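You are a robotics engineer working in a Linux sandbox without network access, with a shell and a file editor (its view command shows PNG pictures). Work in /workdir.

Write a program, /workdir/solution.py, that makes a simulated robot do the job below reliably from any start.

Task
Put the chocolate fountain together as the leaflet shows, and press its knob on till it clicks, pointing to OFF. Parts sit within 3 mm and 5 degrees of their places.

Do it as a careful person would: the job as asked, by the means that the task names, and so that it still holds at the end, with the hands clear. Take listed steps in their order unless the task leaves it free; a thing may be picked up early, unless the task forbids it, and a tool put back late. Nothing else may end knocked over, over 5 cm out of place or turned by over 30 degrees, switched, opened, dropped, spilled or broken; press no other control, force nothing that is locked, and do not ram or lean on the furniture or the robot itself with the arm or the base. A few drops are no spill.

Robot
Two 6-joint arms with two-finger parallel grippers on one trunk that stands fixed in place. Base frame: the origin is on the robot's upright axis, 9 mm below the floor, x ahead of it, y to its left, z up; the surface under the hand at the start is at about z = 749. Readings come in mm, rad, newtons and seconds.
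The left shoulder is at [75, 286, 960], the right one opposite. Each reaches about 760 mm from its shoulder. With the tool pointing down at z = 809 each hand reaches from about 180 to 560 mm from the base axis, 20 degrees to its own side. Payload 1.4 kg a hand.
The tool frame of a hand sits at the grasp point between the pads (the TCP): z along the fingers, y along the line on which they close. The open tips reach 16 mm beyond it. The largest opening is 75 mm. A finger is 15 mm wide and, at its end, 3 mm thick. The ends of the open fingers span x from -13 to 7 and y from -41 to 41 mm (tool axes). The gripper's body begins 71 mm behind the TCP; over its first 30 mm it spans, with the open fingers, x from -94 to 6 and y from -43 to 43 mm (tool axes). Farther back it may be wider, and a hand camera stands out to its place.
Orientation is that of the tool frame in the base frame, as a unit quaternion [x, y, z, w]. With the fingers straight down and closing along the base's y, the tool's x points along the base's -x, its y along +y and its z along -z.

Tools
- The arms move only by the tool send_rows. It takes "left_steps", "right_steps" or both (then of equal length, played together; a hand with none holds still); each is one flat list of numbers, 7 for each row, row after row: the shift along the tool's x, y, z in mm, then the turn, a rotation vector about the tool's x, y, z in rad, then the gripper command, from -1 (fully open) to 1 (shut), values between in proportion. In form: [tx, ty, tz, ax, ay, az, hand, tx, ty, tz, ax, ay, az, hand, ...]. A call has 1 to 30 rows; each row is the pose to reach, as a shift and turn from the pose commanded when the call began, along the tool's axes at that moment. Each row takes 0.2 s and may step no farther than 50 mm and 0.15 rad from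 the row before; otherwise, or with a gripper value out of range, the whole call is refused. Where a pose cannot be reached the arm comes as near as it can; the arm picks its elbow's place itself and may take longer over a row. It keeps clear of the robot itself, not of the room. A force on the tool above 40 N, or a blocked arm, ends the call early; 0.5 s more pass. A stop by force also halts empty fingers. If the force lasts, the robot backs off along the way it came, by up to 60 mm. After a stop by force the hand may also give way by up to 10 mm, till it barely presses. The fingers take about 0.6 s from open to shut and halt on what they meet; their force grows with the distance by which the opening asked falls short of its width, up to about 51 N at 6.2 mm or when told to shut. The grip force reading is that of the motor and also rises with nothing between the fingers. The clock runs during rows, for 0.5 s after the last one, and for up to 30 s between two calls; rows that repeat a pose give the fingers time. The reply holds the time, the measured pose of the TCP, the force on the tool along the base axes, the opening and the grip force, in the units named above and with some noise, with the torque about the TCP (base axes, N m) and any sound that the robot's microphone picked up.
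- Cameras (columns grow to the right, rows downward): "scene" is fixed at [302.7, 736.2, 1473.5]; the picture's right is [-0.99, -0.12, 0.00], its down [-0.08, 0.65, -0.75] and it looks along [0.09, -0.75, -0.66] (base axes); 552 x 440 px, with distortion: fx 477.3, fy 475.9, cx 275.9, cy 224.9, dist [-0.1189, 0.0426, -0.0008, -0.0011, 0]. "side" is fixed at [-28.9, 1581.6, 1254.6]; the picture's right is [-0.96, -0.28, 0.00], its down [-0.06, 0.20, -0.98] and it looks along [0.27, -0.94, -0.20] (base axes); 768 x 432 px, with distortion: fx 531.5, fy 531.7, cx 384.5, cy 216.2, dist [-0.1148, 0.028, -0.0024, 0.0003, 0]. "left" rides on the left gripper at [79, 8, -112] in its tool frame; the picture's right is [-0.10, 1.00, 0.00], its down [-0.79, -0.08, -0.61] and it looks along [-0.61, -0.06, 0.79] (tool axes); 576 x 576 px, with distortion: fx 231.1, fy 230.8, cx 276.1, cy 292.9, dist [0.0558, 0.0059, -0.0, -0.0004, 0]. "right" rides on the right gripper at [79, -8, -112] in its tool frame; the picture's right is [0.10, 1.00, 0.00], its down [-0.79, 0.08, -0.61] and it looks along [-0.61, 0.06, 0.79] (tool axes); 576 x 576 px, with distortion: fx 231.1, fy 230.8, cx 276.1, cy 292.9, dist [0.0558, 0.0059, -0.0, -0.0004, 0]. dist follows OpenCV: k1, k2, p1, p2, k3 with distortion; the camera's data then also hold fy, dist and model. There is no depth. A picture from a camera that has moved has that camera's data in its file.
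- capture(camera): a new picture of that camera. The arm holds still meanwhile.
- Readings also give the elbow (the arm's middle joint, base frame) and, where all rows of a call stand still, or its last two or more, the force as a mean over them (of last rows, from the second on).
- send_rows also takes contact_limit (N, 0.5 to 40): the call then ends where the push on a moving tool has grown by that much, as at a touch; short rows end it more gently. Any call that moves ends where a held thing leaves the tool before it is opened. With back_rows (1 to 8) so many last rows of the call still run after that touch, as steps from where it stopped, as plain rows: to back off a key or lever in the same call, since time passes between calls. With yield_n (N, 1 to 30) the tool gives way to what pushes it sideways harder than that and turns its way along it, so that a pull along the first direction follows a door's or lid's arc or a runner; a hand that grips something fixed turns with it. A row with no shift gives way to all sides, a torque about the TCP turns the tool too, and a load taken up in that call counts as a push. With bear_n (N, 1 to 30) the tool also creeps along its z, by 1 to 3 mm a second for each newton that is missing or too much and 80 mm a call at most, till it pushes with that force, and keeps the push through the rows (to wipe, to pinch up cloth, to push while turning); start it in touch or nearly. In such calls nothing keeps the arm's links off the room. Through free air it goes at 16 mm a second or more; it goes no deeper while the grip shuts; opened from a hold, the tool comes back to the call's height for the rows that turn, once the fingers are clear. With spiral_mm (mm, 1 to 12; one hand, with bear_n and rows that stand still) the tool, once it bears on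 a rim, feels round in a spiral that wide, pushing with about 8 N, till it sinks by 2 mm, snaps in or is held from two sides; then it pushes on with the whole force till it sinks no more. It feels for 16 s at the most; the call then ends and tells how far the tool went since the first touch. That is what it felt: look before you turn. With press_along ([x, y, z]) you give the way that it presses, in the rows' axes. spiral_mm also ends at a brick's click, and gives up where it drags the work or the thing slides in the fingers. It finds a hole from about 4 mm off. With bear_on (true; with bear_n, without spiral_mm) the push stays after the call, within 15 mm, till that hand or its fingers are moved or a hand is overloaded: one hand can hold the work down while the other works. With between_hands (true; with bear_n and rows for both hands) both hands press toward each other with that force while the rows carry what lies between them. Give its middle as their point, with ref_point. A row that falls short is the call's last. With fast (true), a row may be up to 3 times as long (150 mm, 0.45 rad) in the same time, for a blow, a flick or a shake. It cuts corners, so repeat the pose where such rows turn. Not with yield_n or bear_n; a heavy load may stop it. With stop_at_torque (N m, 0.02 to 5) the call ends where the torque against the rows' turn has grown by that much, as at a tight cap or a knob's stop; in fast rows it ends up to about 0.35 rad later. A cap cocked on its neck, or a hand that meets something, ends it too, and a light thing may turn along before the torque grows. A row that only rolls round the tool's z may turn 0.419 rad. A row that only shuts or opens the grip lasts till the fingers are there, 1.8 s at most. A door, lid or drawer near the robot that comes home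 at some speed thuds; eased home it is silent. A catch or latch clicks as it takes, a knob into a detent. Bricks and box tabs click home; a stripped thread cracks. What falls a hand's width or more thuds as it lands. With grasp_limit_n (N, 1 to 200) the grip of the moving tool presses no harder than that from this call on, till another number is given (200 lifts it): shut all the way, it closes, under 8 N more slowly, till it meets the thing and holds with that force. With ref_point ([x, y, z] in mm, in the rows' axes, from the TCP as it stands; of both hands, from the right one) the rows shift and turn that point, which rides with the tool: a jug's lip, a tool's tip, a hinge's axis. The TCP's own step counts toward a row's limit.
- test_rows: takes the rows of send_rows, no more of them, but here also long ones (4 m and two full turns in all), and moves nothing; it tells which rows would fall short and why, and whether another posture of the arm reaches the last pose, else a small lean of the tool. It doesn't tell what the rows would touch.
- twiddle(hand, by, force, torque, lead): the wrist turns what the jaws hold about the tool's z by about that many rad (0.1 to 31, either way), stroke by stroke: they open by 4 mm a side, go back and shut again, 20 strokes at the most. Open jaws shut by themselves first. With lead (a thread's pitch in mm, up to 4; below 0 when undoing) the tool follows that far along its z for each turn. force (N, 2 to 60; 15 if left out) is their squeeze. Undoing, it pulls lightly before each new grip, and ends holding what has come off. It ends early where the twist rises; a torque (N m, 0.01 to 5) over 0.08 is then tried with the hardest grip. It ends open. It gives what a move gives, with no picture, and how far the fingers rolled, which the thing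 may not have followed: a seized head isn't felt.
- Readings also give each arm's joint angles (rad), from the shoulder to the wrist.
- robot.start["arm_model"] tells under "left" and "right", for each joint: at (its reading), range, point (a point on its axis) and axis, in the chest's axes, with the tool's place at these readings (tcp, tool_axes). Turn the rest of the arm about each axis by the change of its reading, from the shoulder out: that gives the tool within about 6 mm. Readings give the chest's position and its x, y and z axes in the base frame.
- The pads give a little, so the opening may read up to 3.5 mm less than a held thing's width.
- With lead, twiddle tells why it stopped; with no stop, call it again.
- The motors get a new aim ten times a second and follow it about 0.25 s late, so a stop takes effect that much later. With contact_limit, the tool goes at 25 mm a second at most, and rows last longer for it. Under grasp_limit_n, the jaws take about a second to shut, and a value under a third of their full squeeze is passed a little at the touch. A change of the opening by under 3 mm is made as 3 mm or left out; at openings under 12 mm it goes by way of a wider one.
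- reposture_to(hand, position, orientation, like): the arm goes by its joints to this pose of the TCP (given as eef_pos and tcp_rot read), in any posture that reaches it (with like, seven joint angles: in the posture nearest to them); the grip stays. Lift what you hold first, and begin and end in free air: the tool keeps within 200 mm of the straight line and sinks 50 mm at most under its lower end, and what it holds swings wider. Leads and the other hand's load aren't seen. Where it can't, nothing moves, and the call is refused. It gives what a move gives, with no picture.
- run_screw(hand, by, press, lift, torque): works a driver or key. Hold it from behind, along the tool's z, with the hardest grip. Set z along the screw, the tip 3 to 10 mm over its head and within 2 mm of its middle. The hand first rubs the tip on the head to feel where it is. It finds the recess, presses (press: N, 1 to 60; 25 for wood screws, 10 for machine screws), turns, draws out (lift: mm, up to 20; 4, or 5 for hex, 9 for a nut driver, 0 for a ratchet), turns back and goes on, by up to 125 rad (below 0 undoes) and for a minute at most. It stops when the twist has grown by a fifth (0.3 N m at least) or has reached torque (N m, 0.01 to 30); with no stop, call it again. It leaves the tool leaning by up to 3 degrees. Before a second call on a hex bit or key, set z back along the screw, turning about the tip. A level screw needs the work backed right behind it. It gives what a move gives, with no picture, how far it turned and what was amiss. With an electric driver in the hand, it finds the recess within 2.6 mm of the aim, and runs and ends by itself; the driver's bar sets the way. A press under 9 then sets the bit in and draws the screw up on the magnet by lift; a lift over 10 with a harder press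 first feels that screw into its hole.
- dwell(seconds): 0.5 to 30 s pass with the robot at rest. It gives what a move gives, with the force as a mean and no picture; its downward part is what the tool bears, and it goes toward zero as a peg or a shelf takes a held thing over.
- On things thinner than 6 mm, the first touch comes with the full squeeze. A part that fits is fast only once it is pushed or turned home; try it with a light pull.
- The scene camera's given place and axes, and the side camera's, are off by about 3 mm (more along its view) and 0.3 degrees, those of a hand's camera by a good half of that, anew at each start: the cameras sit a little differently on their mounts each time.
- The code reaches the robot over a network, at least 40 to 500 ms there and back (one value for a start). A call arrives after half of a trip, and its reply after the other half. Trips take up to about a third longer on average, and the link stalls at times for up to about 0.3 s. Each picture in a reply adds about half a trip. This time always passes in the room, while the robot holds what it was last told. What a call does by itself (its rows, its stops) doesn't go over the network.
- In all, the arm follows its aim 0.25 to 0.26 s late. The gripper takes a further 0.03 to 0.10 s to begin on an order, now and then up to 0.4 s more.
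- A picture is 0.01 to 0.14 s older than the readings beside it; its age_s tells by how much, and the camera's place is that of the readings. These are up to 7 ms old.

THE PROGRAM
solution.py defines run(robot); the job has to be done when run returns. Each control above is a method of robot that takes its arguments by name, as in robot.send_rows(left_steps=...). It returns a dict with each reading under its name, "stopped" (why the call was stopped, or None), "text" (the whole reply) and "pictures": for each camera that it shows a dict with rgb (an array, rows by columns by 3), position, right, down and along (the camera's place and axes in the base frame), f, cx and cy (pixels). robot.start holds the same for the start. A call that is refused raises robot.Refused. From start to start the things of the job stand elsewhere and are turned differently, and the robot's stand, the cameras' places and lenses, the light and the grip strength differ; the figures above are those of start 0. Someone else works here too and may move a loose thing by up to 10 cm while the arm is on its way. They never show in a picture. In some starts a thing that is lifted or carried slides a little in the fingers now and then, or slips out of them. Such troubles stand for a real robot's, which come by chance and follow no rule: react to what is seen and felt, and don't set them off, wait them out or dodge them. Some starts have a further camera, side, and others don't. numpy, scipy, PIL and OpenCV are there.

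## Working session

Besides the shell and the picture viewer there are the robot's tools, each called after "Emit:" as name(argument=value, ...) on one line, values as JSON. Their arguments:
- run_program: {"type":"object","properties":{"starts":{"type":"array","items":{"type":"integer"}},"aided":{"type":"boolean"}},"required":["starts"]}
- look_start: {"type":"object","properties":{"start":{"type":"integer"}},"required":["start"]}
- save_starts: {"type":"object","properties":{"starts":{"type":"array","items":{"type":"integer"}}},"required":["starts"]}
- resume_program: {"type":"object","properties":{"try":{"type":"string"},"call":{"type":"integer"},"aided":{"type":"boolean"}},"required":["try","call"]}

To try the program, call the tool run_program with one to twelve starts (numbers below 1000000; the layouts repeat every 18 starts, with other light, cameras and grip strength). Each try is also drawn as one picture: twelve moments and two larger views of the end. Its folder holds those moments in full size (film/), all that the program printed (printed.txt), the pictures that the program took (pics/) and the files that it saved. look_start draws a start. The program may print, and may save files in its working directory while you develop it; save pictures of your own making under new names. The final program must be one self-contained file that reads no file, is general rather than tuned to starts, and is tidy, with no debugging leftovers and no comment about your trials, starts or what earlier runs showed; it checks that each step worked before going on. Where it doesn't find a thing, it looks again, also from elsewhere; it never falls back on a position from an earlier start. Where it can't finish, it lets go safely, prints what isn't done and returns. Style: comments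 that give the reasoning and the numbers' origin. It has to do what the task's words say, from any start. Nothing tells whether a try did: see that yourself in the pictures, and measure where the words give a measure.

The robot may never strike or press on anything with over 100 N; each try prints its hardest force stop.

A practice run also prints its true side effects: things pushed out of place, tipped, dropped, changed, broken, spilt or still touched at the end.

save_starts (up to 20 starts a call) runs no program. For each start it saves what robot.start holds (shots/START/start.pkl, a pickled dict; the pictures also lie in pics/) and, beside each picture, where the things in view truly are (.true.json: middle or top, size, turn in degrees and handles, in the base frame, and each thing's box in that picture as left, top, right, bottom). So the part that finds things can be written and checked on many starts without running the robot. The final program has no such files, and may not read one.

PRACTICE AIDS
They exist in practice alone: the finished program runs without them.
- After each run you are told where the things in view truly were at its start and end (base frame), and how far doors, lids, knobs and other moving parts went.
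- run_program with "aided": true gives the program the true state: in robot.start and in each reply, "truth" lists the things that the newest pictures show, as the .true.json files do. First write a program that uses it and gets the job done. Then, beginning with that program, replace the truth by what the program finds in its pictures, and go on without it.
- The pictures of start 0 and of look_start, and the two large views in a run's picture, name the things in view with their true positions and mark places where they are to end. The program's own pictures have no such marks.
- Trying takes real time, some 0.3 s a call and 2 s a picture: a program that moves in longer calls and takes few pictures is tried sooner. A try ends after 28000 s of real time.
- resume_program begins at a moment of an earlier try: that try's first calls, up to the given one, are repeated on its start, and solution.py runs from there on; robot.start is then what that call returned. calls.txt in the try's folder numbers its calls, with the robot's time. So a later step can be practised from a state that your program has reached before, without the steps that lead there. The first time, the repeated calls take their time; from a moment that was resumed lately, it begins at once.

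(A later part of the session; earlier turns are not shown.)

View /workdir/tmp/a.png

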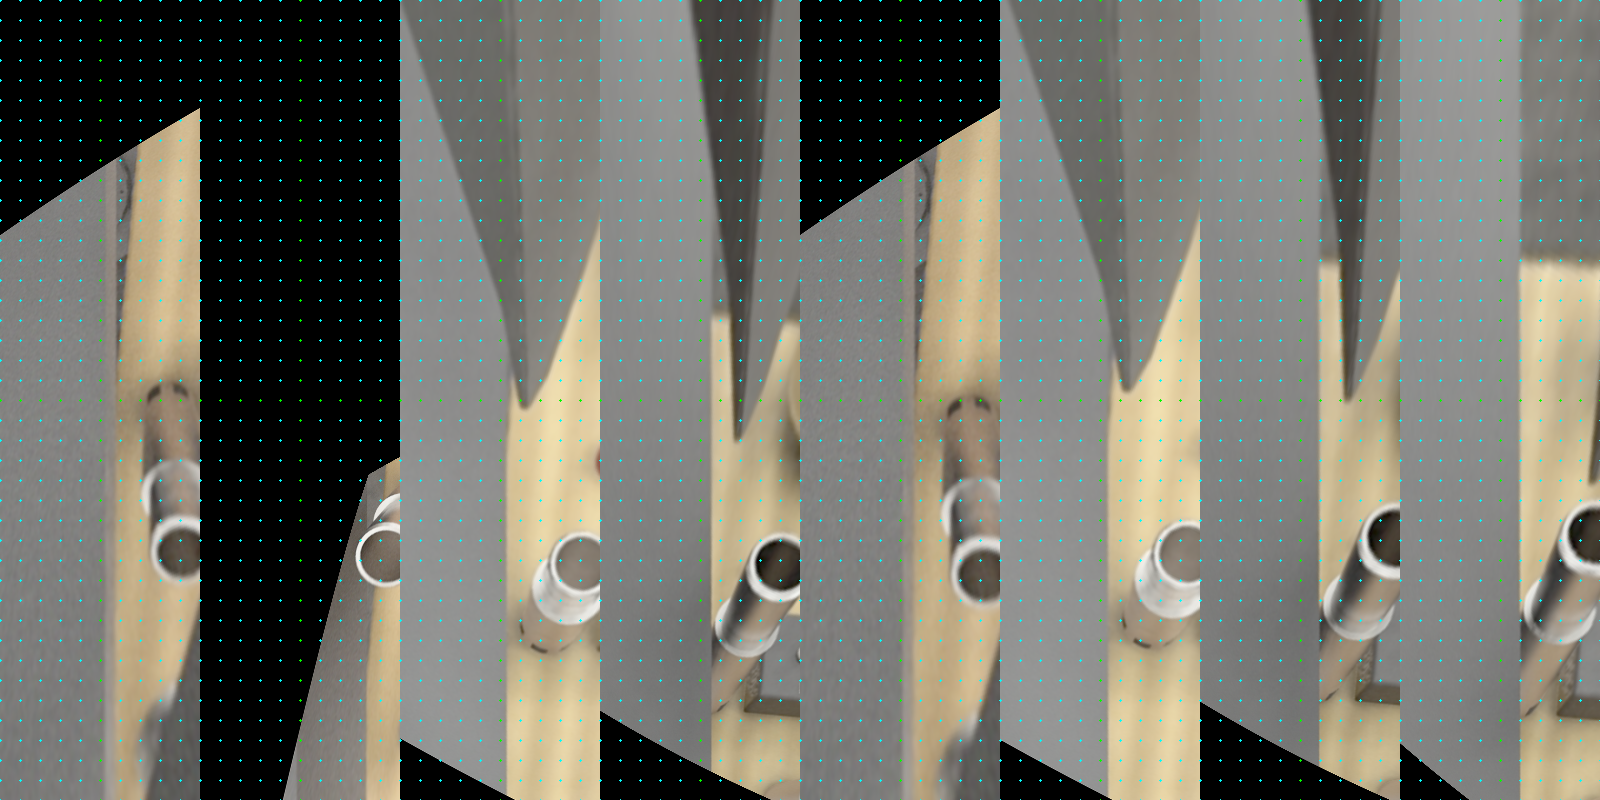

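```bash
cd /workdir && ls -la src dev tmp | head -100 && wc -l src/*.py
```

```text
dev:
total 72
drwxr-xr-x 2 agent agent 4096 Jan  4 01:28 .
drwxr-xr-x 9 agent agent 4096 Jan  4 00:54 ..
-rw-r--r-- 1 agent agent 4692 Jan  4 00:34 base0.py
-rw-r--r-- 1 agent agent  369 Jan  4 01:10 build.py
-rw-r--r-- 1 agent agent 1437 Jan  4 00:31 cam.py
-rw-r--r-- 1 agent agent 2128 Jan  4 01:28 dims.py
-rw-r--r-- 1 agent agent 7997 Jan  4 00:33 fit0.py
-rw-r--r-- 1 agent agent 2320 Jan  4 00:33 fit1.py
-rw-r--r-- 1 agent agent  855 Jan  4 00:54 hooks.py
-rw-r--r-- 1 agent agent 1921 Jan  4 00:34 kin1.py
-rw-r--r-- 1 agent agent 2903 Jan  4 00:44 kin2.py
-rw-r--r-- 1 agent agent 1390 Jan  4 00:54 kin3.py
-rw-r--r-- 1 agent agent  274 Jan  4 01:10 lib.py
-rw-r--r-- 1 agent agent  791 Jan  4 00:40 plot.py
-rw-r--r-- 1 agent agent 1139 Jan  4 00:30 sheet.py
-rw-r--r-- 1 agent agent 3369 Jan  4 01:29 stub.py

src:
total 76
drwxr-xr-x 2 agent agent  4096 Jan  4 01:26 .
drwxr-xr-x 9 agent agent  4096 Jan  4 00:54 ..
-rw-r--r-- 1 agent agent  6252 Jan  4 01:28 a_geometry.py
-rw-r--r-- 1 agent agent  9862 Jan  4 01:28 b_parts.py
-rw-r--r-- 1 agent agent  5700 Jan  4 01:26 c_arm.py
-rw-r--r-- 1 agent agent  5863 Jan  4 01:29 d_world.py
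-rw-r--r-- 1 agent agent 16505 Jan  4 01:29 e_vision.py
-rw-r--r-- 1 agent agent 11648 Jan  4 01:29 f_plan.py

tmp:
total 9788
drwxr-xr-x 2 agent agent    4096 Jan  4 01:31 .
drwxr-xr-x 9 agent agent    4096 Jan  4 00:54 ..
-rw-r--r-- 1 agent agent 1117317 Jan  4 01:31 a.png
-rw-r--r-- 1 agent agent 1283532 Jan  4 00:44 b.png
-rw-r--r-- 1 agent agent    1330 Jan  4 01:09 cmp.py
-rw-r--r-- 1 agent agent    1701 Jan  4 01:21 e10.py
-rw-r--r-- 1 agent agent    3342 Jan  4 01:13 e8.py
-rw-r--r-- 1 agent agent    1613 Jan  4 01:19 e9.py
-rw-r--r-- 1 agent agent     953 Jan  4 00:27 k.py
-rw-r--r-- 1 agent agent    1478 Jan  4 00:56 leaf.py
-rw-r--r-- 1 agent agent    1327 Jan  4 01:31 pk.py
-rw-r--r-- 1 agent agent     508 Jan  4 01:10 pl.py
-rw-r--r-- 1 agent agent   58851 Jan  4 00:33 poses004.pkl
-rw-r--r-- 1 agent agent 3697012 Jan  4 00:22 scenes0.png
-rw-r--r-- 1 agent agent 3797981 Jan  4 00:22 scenes1.png
-rw-r--r-- 1 agent agent    1348 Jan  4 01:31 t1.py
-rw-r--r-- 1 agent agent     983 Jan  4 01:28 t2.py
-rw-r--r-- 1 agent agent     964 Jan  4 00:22 tab.py
-rw-r--r-- 1 agent agent     490 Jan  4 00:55 v.py
  176 src/a_geometry.py
  176 src/b_parts.py
  104 src/c_arm.py
  124 src/d_world.py
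  293 src/e_vision.py
  205 src/f_plan.py
 1078 total
```

```bash
cd /workdir && cat src/a_geometry.py src/b_parts.py
```

```text
import copy
import itertools

import cv2
import numpy as np
from scipy.sparse.csgraph import dijkstra
from scipy.spatial import ConvexHull
from scipy.spatial.transform import Rotation

UP = np.array([0.0, 0.0, 1.0])
SIDES = ("left", "right")
OTHER = {"left": "right", "right": "left"}


class Trouble(Exception):
    """A step did not work out; the caller looks again and decides what to do."""


# ---------------------------------------------------------------- poses (4 x 4, mm and rad)

def turn(axis, angle):
    """Rotation about x, y or z (axis 0, 1, 2); angle may be an array."""
    angle = np.asarray(angle, float)
    R = np.zeros(angle.shape + (3, 3))
    i, j = (axis + 1) % 3, (axis + 2) % 3
    R[..., axis, axis] = 1
    R[..., i, i] = R[..., j, j] = np.cos(angle)
    R[..., j, i] = np.sin(angle)
    R[..., i, j] = -R[..., j, i]
    return R


def rotation(vector):
    return Rotation.from_rotvec(vector).as_matrix()


def rotvec(R):
    return Rotation.from_matrix(R).as_rotvec()


def pose(p=(0, 0, 0), R=np.eye(3)):
    p = np.asarray(p, float)
    T = np.zeros(np.broadcast_shapes(p.shape[:-1], R.shape[:-2]) + (4, 4))
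    T[..., :3, :3], T[..., :3, 3], T[..., 3, 3] = R, p, 1
    return T


def inverse(T):
    R = np.swapaxes(T[..., :3, :3], -1, -2)
    return pose(-(R @ T[..., :3, 3:])[..., 0], R)


def apply(T, points):
    """Points (n, 3) or (3,) through one pose, or (n, 3) through k poses to (k, n, 3)."""
    points = np.asarray(points, float)
    if T.ndim == 2:
        return points @ T[:3, :3].T + T[:3, 3]
    return points @ np.swapaxes(T[:, :3, :3], 1, 2) + T[:, None, :3, 3]


def shifted(T, by):
    return pose(by) @ T


def unit(v):
    return v / (np.linalg.norm(v, axis=-1, keepdims=True) + 1e-12)


def wrap(angle):
    return (angle + np.pi) % (2 * np.pi) - np.pi


def heading(v):
    return np.arctan2(v[1], v[0])


def level(angle):
    return np.array([np.cos(angle), np.sin(angle), 0.0])


def swing(a, b):
    """The least rotation that takes direction a to direction b."""
    axis = np.cross(a, b)
    return rotation(unit(axis) * np.arctan2(np.linalg.norm(axis), a @ b))


def lean(T):
    """Degrees between a pose's z axis and the vertical."""
    return np.degrees(np.arccos(np.clip(T[2, 2], -1, 1)))


def pointing(yaw, pitch):
    """Tool axes with the fingers raised by pitch degrees from straight down, toward heading yaw."""
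    return turn(2, yaw) @ turn(1, np.pi - np.radians(pitch))


def first(row):
    return row[0]


HEADINGS = pose(R=turn(2, np.radians(np.arange(0, 360, 7.5))))


# ---------------------------------------------------------------- the arm
# Lengths and ranges are those of robot.start["arm_model"]. Joints are taken as (yaw, shoulder,
# elbow, wrist pitch, wrist yaw, roll) in the right arm's sense; the left arm reads mirrored.

ROOT = {"left": np.array([60.0, 300.0, 960.0]), "right": np.array([60.0, -300.0, 960.0])}
SHOULDER, UPPER_ARM, FOREARM, WRIST = 20.0, 264.0, 252.24, 74.0
FOREARM_BEND = 0.2402
WRIST_TO_TCP = np.array([44.0, 0.0, 166.3])
Q_LOW = np.array([-2.5, -1.536, 0.42, -1.536, -1.536, -2.059])  # the elbow stays short of straight
Q_HIGH = np.array([2.5, 2.059, 3.054, 1.536, 1.536, 2.059])


def joints_from_reading(side, angles):
    s = -1 if side == "left" else 1
    return np.array([s * angles[0], angles[1], angles[3], angles[4],
                     s * (angles[5] - np.pi / 2), s * angles[6]])


def chain(side, q):
    """A point on each joint's axis, the axes and the tool's pose, for joints q (..., 6)."""
    Z = turn(2, q[..., 0])
    out, across = Z[..., 0], Z[..., 1]
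    upper = q[..., 1:2]
    fore = upper + q[..., 2:3] - FOREARM_BEND
    hand = upper + q[..., 2:3] + q[..., 3:4]
    points = [ROOT[side] + 0 * out, ROOT[side] + SHOULDER * out]
    for length, angle in ((UPPER_ARM, upper), (FOREARM, fore), (WRIST, hand)):
        points.append(points[-1] + length * (np.sin(angle) * out + np.cos(angle) * UP))
    W = Z @ turn(1, hand[..., 0])
    R = W @ turn(0, q[..., 4]) @ turn(2, q[..., 5])
    axes = [Z[..., 2], across, across, across, W[..., 0], R[..., 2]]
    return np.stack(points + points[-1:], -2), np.stack(axes, -2), pose(points[-1] + R @ WRIST_TO_TCP, R)


def forward(side, q):
    return chain(side, q)[2]


def backward(side, T):
    """Joints for tool poses (..., 4, 4), elbow up. Beyond reach the elbow comes out straight."""
    w = T[..., :3, 3] - T[..., :3, :3] @ WRIST_TO_TCP - ROOT[side]
    yaw = np.arctan2(w[..., 1], w[..., 0])
    M = turn(2, -yaw) @ T[..., :3, :3]
    hand = (np.arctan2(M[..., 0, 2], M[..., 2, 2]) + 1) % (2 * np.pi) - 1
    r = np.hypot(w[..., 0], w[..., 1]) - SHOULDER - WRIST * np.sin(hand)
    z = w[..., 2] - WRIST * np.cos(hand)
    bend = np.arccos(np.clip((r * r + z * z - UPPER_ARM ** 2 - FOREARM ** 2) / (2 * UPPER_ARM * FOREARM), -1, 1))
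    upper = np.arctan2(r, z) - np.arctan2(FOREARM * np.sin(bend), UPPER_ARM + FOREARM * np.cos(bend))
    elbow = bend + FOREARM_BEND
    return np.stack([yaw, upper, elbow, hand - upper - elbow, -np.arcsin(np.clip(M[..., 1, 2], -1, 1)),
                     np.arctan2(M[..., 1, 0], M[..., 1, 1])], -1)


def joint_room(q):
    """How far (rad) the joint nearest to its limit is from it; below zero is out of reach."""
    return np.minimum(q - Q_LOW, Q_HIGH - q).min(-1)


def jacobian(side, q, point):
    """6 x 6: shift (mm) of a point that rides with the tool, and the tool's turn, for each rad."""
    points, axes, _ = chain(side, q)
    return np.vstack([np.cross(axes, point - points).T, axes.T])


def joint_loads(side, q, load):
    """N m that the arm's own weight and a load (kg, place in the tool frame) put on each joint."""
    points, axes, T = chain(side, q)
    hand, along = points[..., 4, :], T[..., :3, 2]
    masses = [(1, 1.47, points[..., 1:3, :].mean(-2)), (2, 0.98, points[..., 2:4, :].mean(-2)),  # usual for such arms
              (3, 0.47, hand - 55 * axes[..., 4, :]), (4, 0.4, hand + 5 * along), (5, 0.7, hand + 75 * along),
              (5, load[0], T[..., :3, :3] @ load[1] + T[..., :3, 3])]
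    lever = sum((np.arange(6) <= last)[:, None] * kg * (at[..., None, :] - points) for last, kg, at in masses)
    return 9.81e-3 * (axes[..., 1] * lever[..., 0] - axes[..., 0] * lever[..., 1])
# ---------------------------------------------------------------- the parts and the hand

class Shape:
    """A part in its own frame: origin in the middle of its foot, z up its axis.

    outline: (radius, height, how sharp a ring it shows there) along its section; blocks: (low, high) corners of
    what is not round; bulk: the section to keep clear of, where that is not the outline.
    """

    CELL, BORDER = 0.5, 64.0

    def __init__(self, outline, kg=0.0, blocks=(), bulk=None):
        self.outline = np.array(outline, float)
        self.blocks = [np.array(b, float) for b in blocks]
        self.bulk = np.array(bulk or outline, float)[:, :2]
        self.kg = kg
        self.radius = self.bulk[:, 0].max()
        self.height = max([self.bulk[:, 1].max()] + [b[1, 2] for b in self.blocks])
        self.span = max([self.radius] + [np.hypot(*np.abs(b[:, :2]).max(0)) for b in self.blocks])
        free = np.ones((int((self.height + 2 * self.BORDER) / self.CELL),
                        int((self.radius + self.BORDER) / self.CELL)), np.uint8)
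        cv2.fillPoly(free, [np.round((self.bulk + [0, self.BORDER]) / self.CELL).astype(np.int32)], 0)
        self.field = self.CELL * (cv2.distanceTransform(free, cv2.DIST_L2, 5)
                                  - cv2.distanceTransform(1 - free, cv2.DIST_L2, 5))
        skin = []
        for a, b in zip(self.bulk, np.roll(self.bulk, -1, 0)):
            for r, z in np.linspace(a, b, int(np.linalg.norm(b - a) / 22) + 1, endpoint=False):
                around = np.linspace(0, 2 * np.pi, int(r / 3) + 4, endpoint=False)
                skin += [(r * np.cos(t), r * np.sin(t), z) for t in around]
        self.skin = np.array(skin + [corner for b in self.blocks for corner in itertools.product(*b.T)])
        self.lines = [np.array(pair) for b in self.blocks for pair in itertools.combinations(itertools.product(*b.T), 2)
                      if np.count_nonzero(np.subtract(*pair)) == 1]

    def distance(self, X):
        """From points in the part's frame to its surface; it tops out at BORDER."""
        rows = np.clip((X[:, 2] + self.BORDER) / self.CELL + 0.5, 0, self.field.shape[0] - 1).astype(int)
        cols = np.clip(np.hypot(X[:, 0], X[:, 1]) / self.CELL + 0.5, 0, self.field.shape[1] - 1).astype(int)
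        return np.min([self.field[rows, cols]] + [box_distance(X, *b) for b in self.blocks], 0)

    def hides(self, X, eye):
        """Which points lie behind the part for an eye (all in the part's frame)."""
        d = unit(eye - X)[:, None] + 1e-9
        x, y, z = (X[:, None, i] for i in range(3))
        (r0, z0), (r1, z1) = self.outline[:-1, :2].T, self.outline[1:, :2].T
        flat = z0 == z1
        t = (z0 - z) / d[..., 2]
        r = np.hypot(x + t * d[..., 0], y + t * d[..., 1])
        hit = flat & (t > 0.3) & ((r - r0) * (r - r1) < 0)
        # Every other stretch of the outline is a cone; the ray meets it where a t^2 + 2 b t + c = 0.
        taper = (r1 - r0) / (z1 - z0 + flat)
        radius, growth = r0 + taper * (z - z0), taper * d[..., 2]
        a = d[..., 0] ** 2 + d[..., 1] ** 2 - growth ** 2
        b = x * d[..., 0] + y * d[..., 1] - radius * growth
        square = b * b - a * (x * x + y * y - radius ** 2)
        for sign in (-1, 1):
            t = (sign * np.sqrt(np.maximum(square, 0)) - b) / a
            hit |= ~flat & (square > 1e-3) & (t > 0.3) & ((z + t * d[..., 2] - z0) * (z + t * d[..., 2] - z1) <= 0)
        return np.any([hit.any(1)] + [behind_planes(X, eye, box_planes(*b)) for b in self.blocks], 0)

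    def edges(self, eye, focal):
        """Points some 4 pixels apart on the edges that an eye sees, their directions, and their sharpness."""
        pitch = 4 * np.linalg.norm(eye) / focal
        off_axis, X, along, trust = np.hypot(*eye[:2]), [], [], []
        lines = [(a, b, 1.0) for a, b in self.lines]
        for (r, z, sharp), (r1, z1, _) in zip(self.outline, np.roll(self.outline, -1, 0)):
            if sharp:
                ring = turn(2, np.linspace(0, 2 * np.pi, int(np.clip(2 * np.pi * r / pitch, 10, 70)), endpoint=False))
                X += [r * ring[..., 0] + z * UP]
                along += [ring[..., 1]]
                trust += [sharp] * len(ring)
            graze = (r + (r1 - r) / max(z1 - z, 1e-9) * (eye[2] - z)) / off_axis
            if z1 > z + 5 and abs(graze) < 1:  # a wall, seen edge-on at two places
                for out in (level(heading(eye) + sign * np.arccos(graze)) for sign in (-1, 1)):
                    lines.append((r * out + z * UP, r1 * out + z1 * UP, 1.0))
        for a, b, sharp in lines:
            n = int(np.clip(np.linalg.norm(np.cross(b - a, unit(eye - a))) / pitch, 1, 14))
            X += [a + (np.arange(n)[:, None] + 0.5) / n * (b - a)]
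            along += [np.tile(unit(b - a), (n, 1))]
            trust += [sharp] * n
        shown = ~self.hides(np.vstack(X), eye)
        return np.vstack(X)[shown], np.vstack(along)[shown], np.array(trust)[shown]


def box_planes(low, high):
    return np.block([[np.eye(3), -high[:, None]], [-np.eye(3), low[:, None]]])


def behind_planes(X, eye, planes):
    """Which points a convex solid hides from an eye."""
    outside = X @ planes[:, :3].T + planes[:, 3]
    rate = (eye - X) @ planes[:, :3].T + 1e-9
    enters = np.where(rate < 0, -outside / rate, 0.003).max(1)
    return np.maximum(enters, 0.003) < np.where(rate > 0, -outside / rate, 1).min(1)


def ray_distance(X, eye, centres):
    """How near the line from each point to the eye comes to each centre: (points, centres)."""
    rays, to = X - eye, centres - eye
    length = (rays * rays).sum(1)[:, None]
    t = np.clip(rays @ to.T / length, 0, 1)
    return np.sqrt(np.maximum((to * to).sum(1) - 2 * t * (rays @ to.T) + t * t * length, 0))


def box_distance(X, low, high):
    d = np.maximum(low - X, X - high)
    return np.linalg.norm(np.maximum(d, 0), axis=-1) + np.minimum(d.max(-1), 0)


def tube(h, kg):
    return Shape([(17.5, 0, 0), (21, 0, 1), (21, h - 30, 1), (17, h - 30, 1), (17, h - 1.5, 1), (15.5, h, 0),
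                  (13.4, h, 1), (13.4, 18, 0), (17.5, 18, 0)], kg)


def tier(r, h, kg):
    return Shape([(r, 0, 1), (23, h - 13, 1), (23, h, 1), (17.4, h, 1), (17.4, h - 13, 0), (r - 4, 0, 0)], kg)


# Sizes in mm, from fitting these outlines to close pictures taken from many sides.
SHAPES = {
    "base": Shape([(0, 0, 0), (80, 0, 0.3), (73, 68, 0.4), (50, 73, 0), (17, 75, 1), (17, 95.5, 1), (15.5, 97, 0),
                   (4, 97, 0), (4, 128.2, 1), (0, 129, 0)], blocks=[((70, -36, 0), (160, 36, 30))]),
    "shaft": Shape([(0, 0, 0), (8, 0, 0), (8, 2, 1), (3, 2, 0), (3, 10, 0), (0, 10, 0)]),
    "peg": Shape([(0, 0, 0), (30, 0, 0), (30, 9, 1), (4, 10, 0), (4, 36, 0), (0, 36, 0)]),
    "basin": Shape([(17.5, 0, 1), (75, 0, 0), (93, 21, 0.6), (93, 40, 1), (89.5, 40, 1), (89.5, 21, 0), (74, 4, 0),
                    (17.5, 4, 1)], 0.25),
    "auger": Shape([(0, 0, 0), (11, 0, 1), (11, 34, 1), (5, 34, 0), (5, 192, 0), (0, 192, 0)], 0.03,
                   bulk=[(0, 0), (11, 0), (12, 34), (12, 188), (5, 192), (0, 192)]),
    "long tube": tube(100, 0.08),
    "large tier": tier(66, 36, 0.08),
    "medium tube": tube(76, 0.06),
    "medium tier": tier(53, 32, 0.06),
    "short tube": tube(60, 0.05),
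    "small tier": tier(40, 28, 0.04),
    "crown": Shape([(17.5, 0, 0), (21, 0, 1), (21, 18, 0), (28, 24, 1), (28, 36, 1), (24.8, 36, 1), (24.8, 25, 0),
                    (13.4, 20, 0), (13.4, 15, 0), (17.5, 15, 0)], 0.04),
    "knob": Shape([(0, 0, 0), (16, 0, 1), (16, 6.5, 0.7), (0, 8, 0)], 0.01,
                  blocks=[((-15, -6, 7), (15, 6, 23.7)), ((3, -1.5, 23), (12.5, 1.5, 24))]),  # its fin, its white mark
}
SHAFT_ON_BASE = pose((124, 0, 30))  # the base's x axis points along its panel

# The robot, measured in its own cameras' pictures. The trunk is a plate and a mast.
TRUNK = [((-80, -400, 790), (160, 400, 850)), ((-70, -35, 850), (0, 35, 1500))]
FINGER = np.unique(ConvexHull([(x, y, z) for z, back, thick in ((17.5, -5, 5), (-50, -94, 23), (-69, -94, 27))
                               for x in (back, 9) for y in (-1, thick)]).equations.round(5), axis=0)
WRIST_BALLS = np.array([(-44, 0, z, 30) for z in (-110, -130, -150, -175)] + [(-85, 0, -100, 16)]  # motors
                       + [(x, 0, -124, 10) for x in (0, 20, 40, 60)]  # the camera's stalk
                       + [(89.5, y, -122.5, 14.5) for y in (-12, 0, 12)])  # the camera


def hand_balls(gap):
    """The hand as balls (x, y, z, radius) in the tool frame."""
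    balls = []
    for z in (16, 11, 6, -1, -8, -15, -25, -35, -47, -60):
        back = np.interp(-z, [-16, -6, 15, 35, 50], [-3, -13, -35, -60, -92])
        thick = np.interp(-z, [-16, -6, 15, 35, 69], [3, 4, 8, 15, 25]) / 2
        for x in np.linspace(7.5 - thick, back + thick, int((7.5 - back) / 14) + 2):
            balls += [(x, s * (gap / 2 + thick), min(z, 14.5), thick) for s in (-1, 1)]
    balls += [(x, y, -77, 11) for x in np.linspace(-82, -4, 5) for y in np.linspace(-33, 33, 5)]  # rack plate
    return np.vstack([balls, WRIST_BALLS])


def hand_planes(gap):
    """The two fingers and the rack plate as convex solids in the tool frame."""
    finger = FINGER @ pose((0, -gap / 2, 0))
    return [finger, finger * [1, -1, 1, 1], box_planes(np.array([-94, -50, -90]), np.array([8, 50, -60]))]


def link_balls(points, axes):
    """Upper arm, forearm and wrist as balls, for k postures: centres (k, n, 3) and radii."""
    shoulder, elbow, wrist, hand = (points[:, i] for i in (1, 2, 3, 4))
    centres = [shoulder + t * (elbow - shoulder) for t in (0.4, 0.6, 0.8, 1)]
    centres += [elbow + t * (wrist - elbow) for t in (0.2, 0.4, 0.6, 0.8, 1)]
    centres += [hand - 62 * axes[:, 4], (hand + wrist) / 2 - 40 * axes[:, 4]]
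    return np.stack(centres, 1), np.array([45, 45, 45, 55, 70, 62, 52, 45, 42, 35, 35], float)
```

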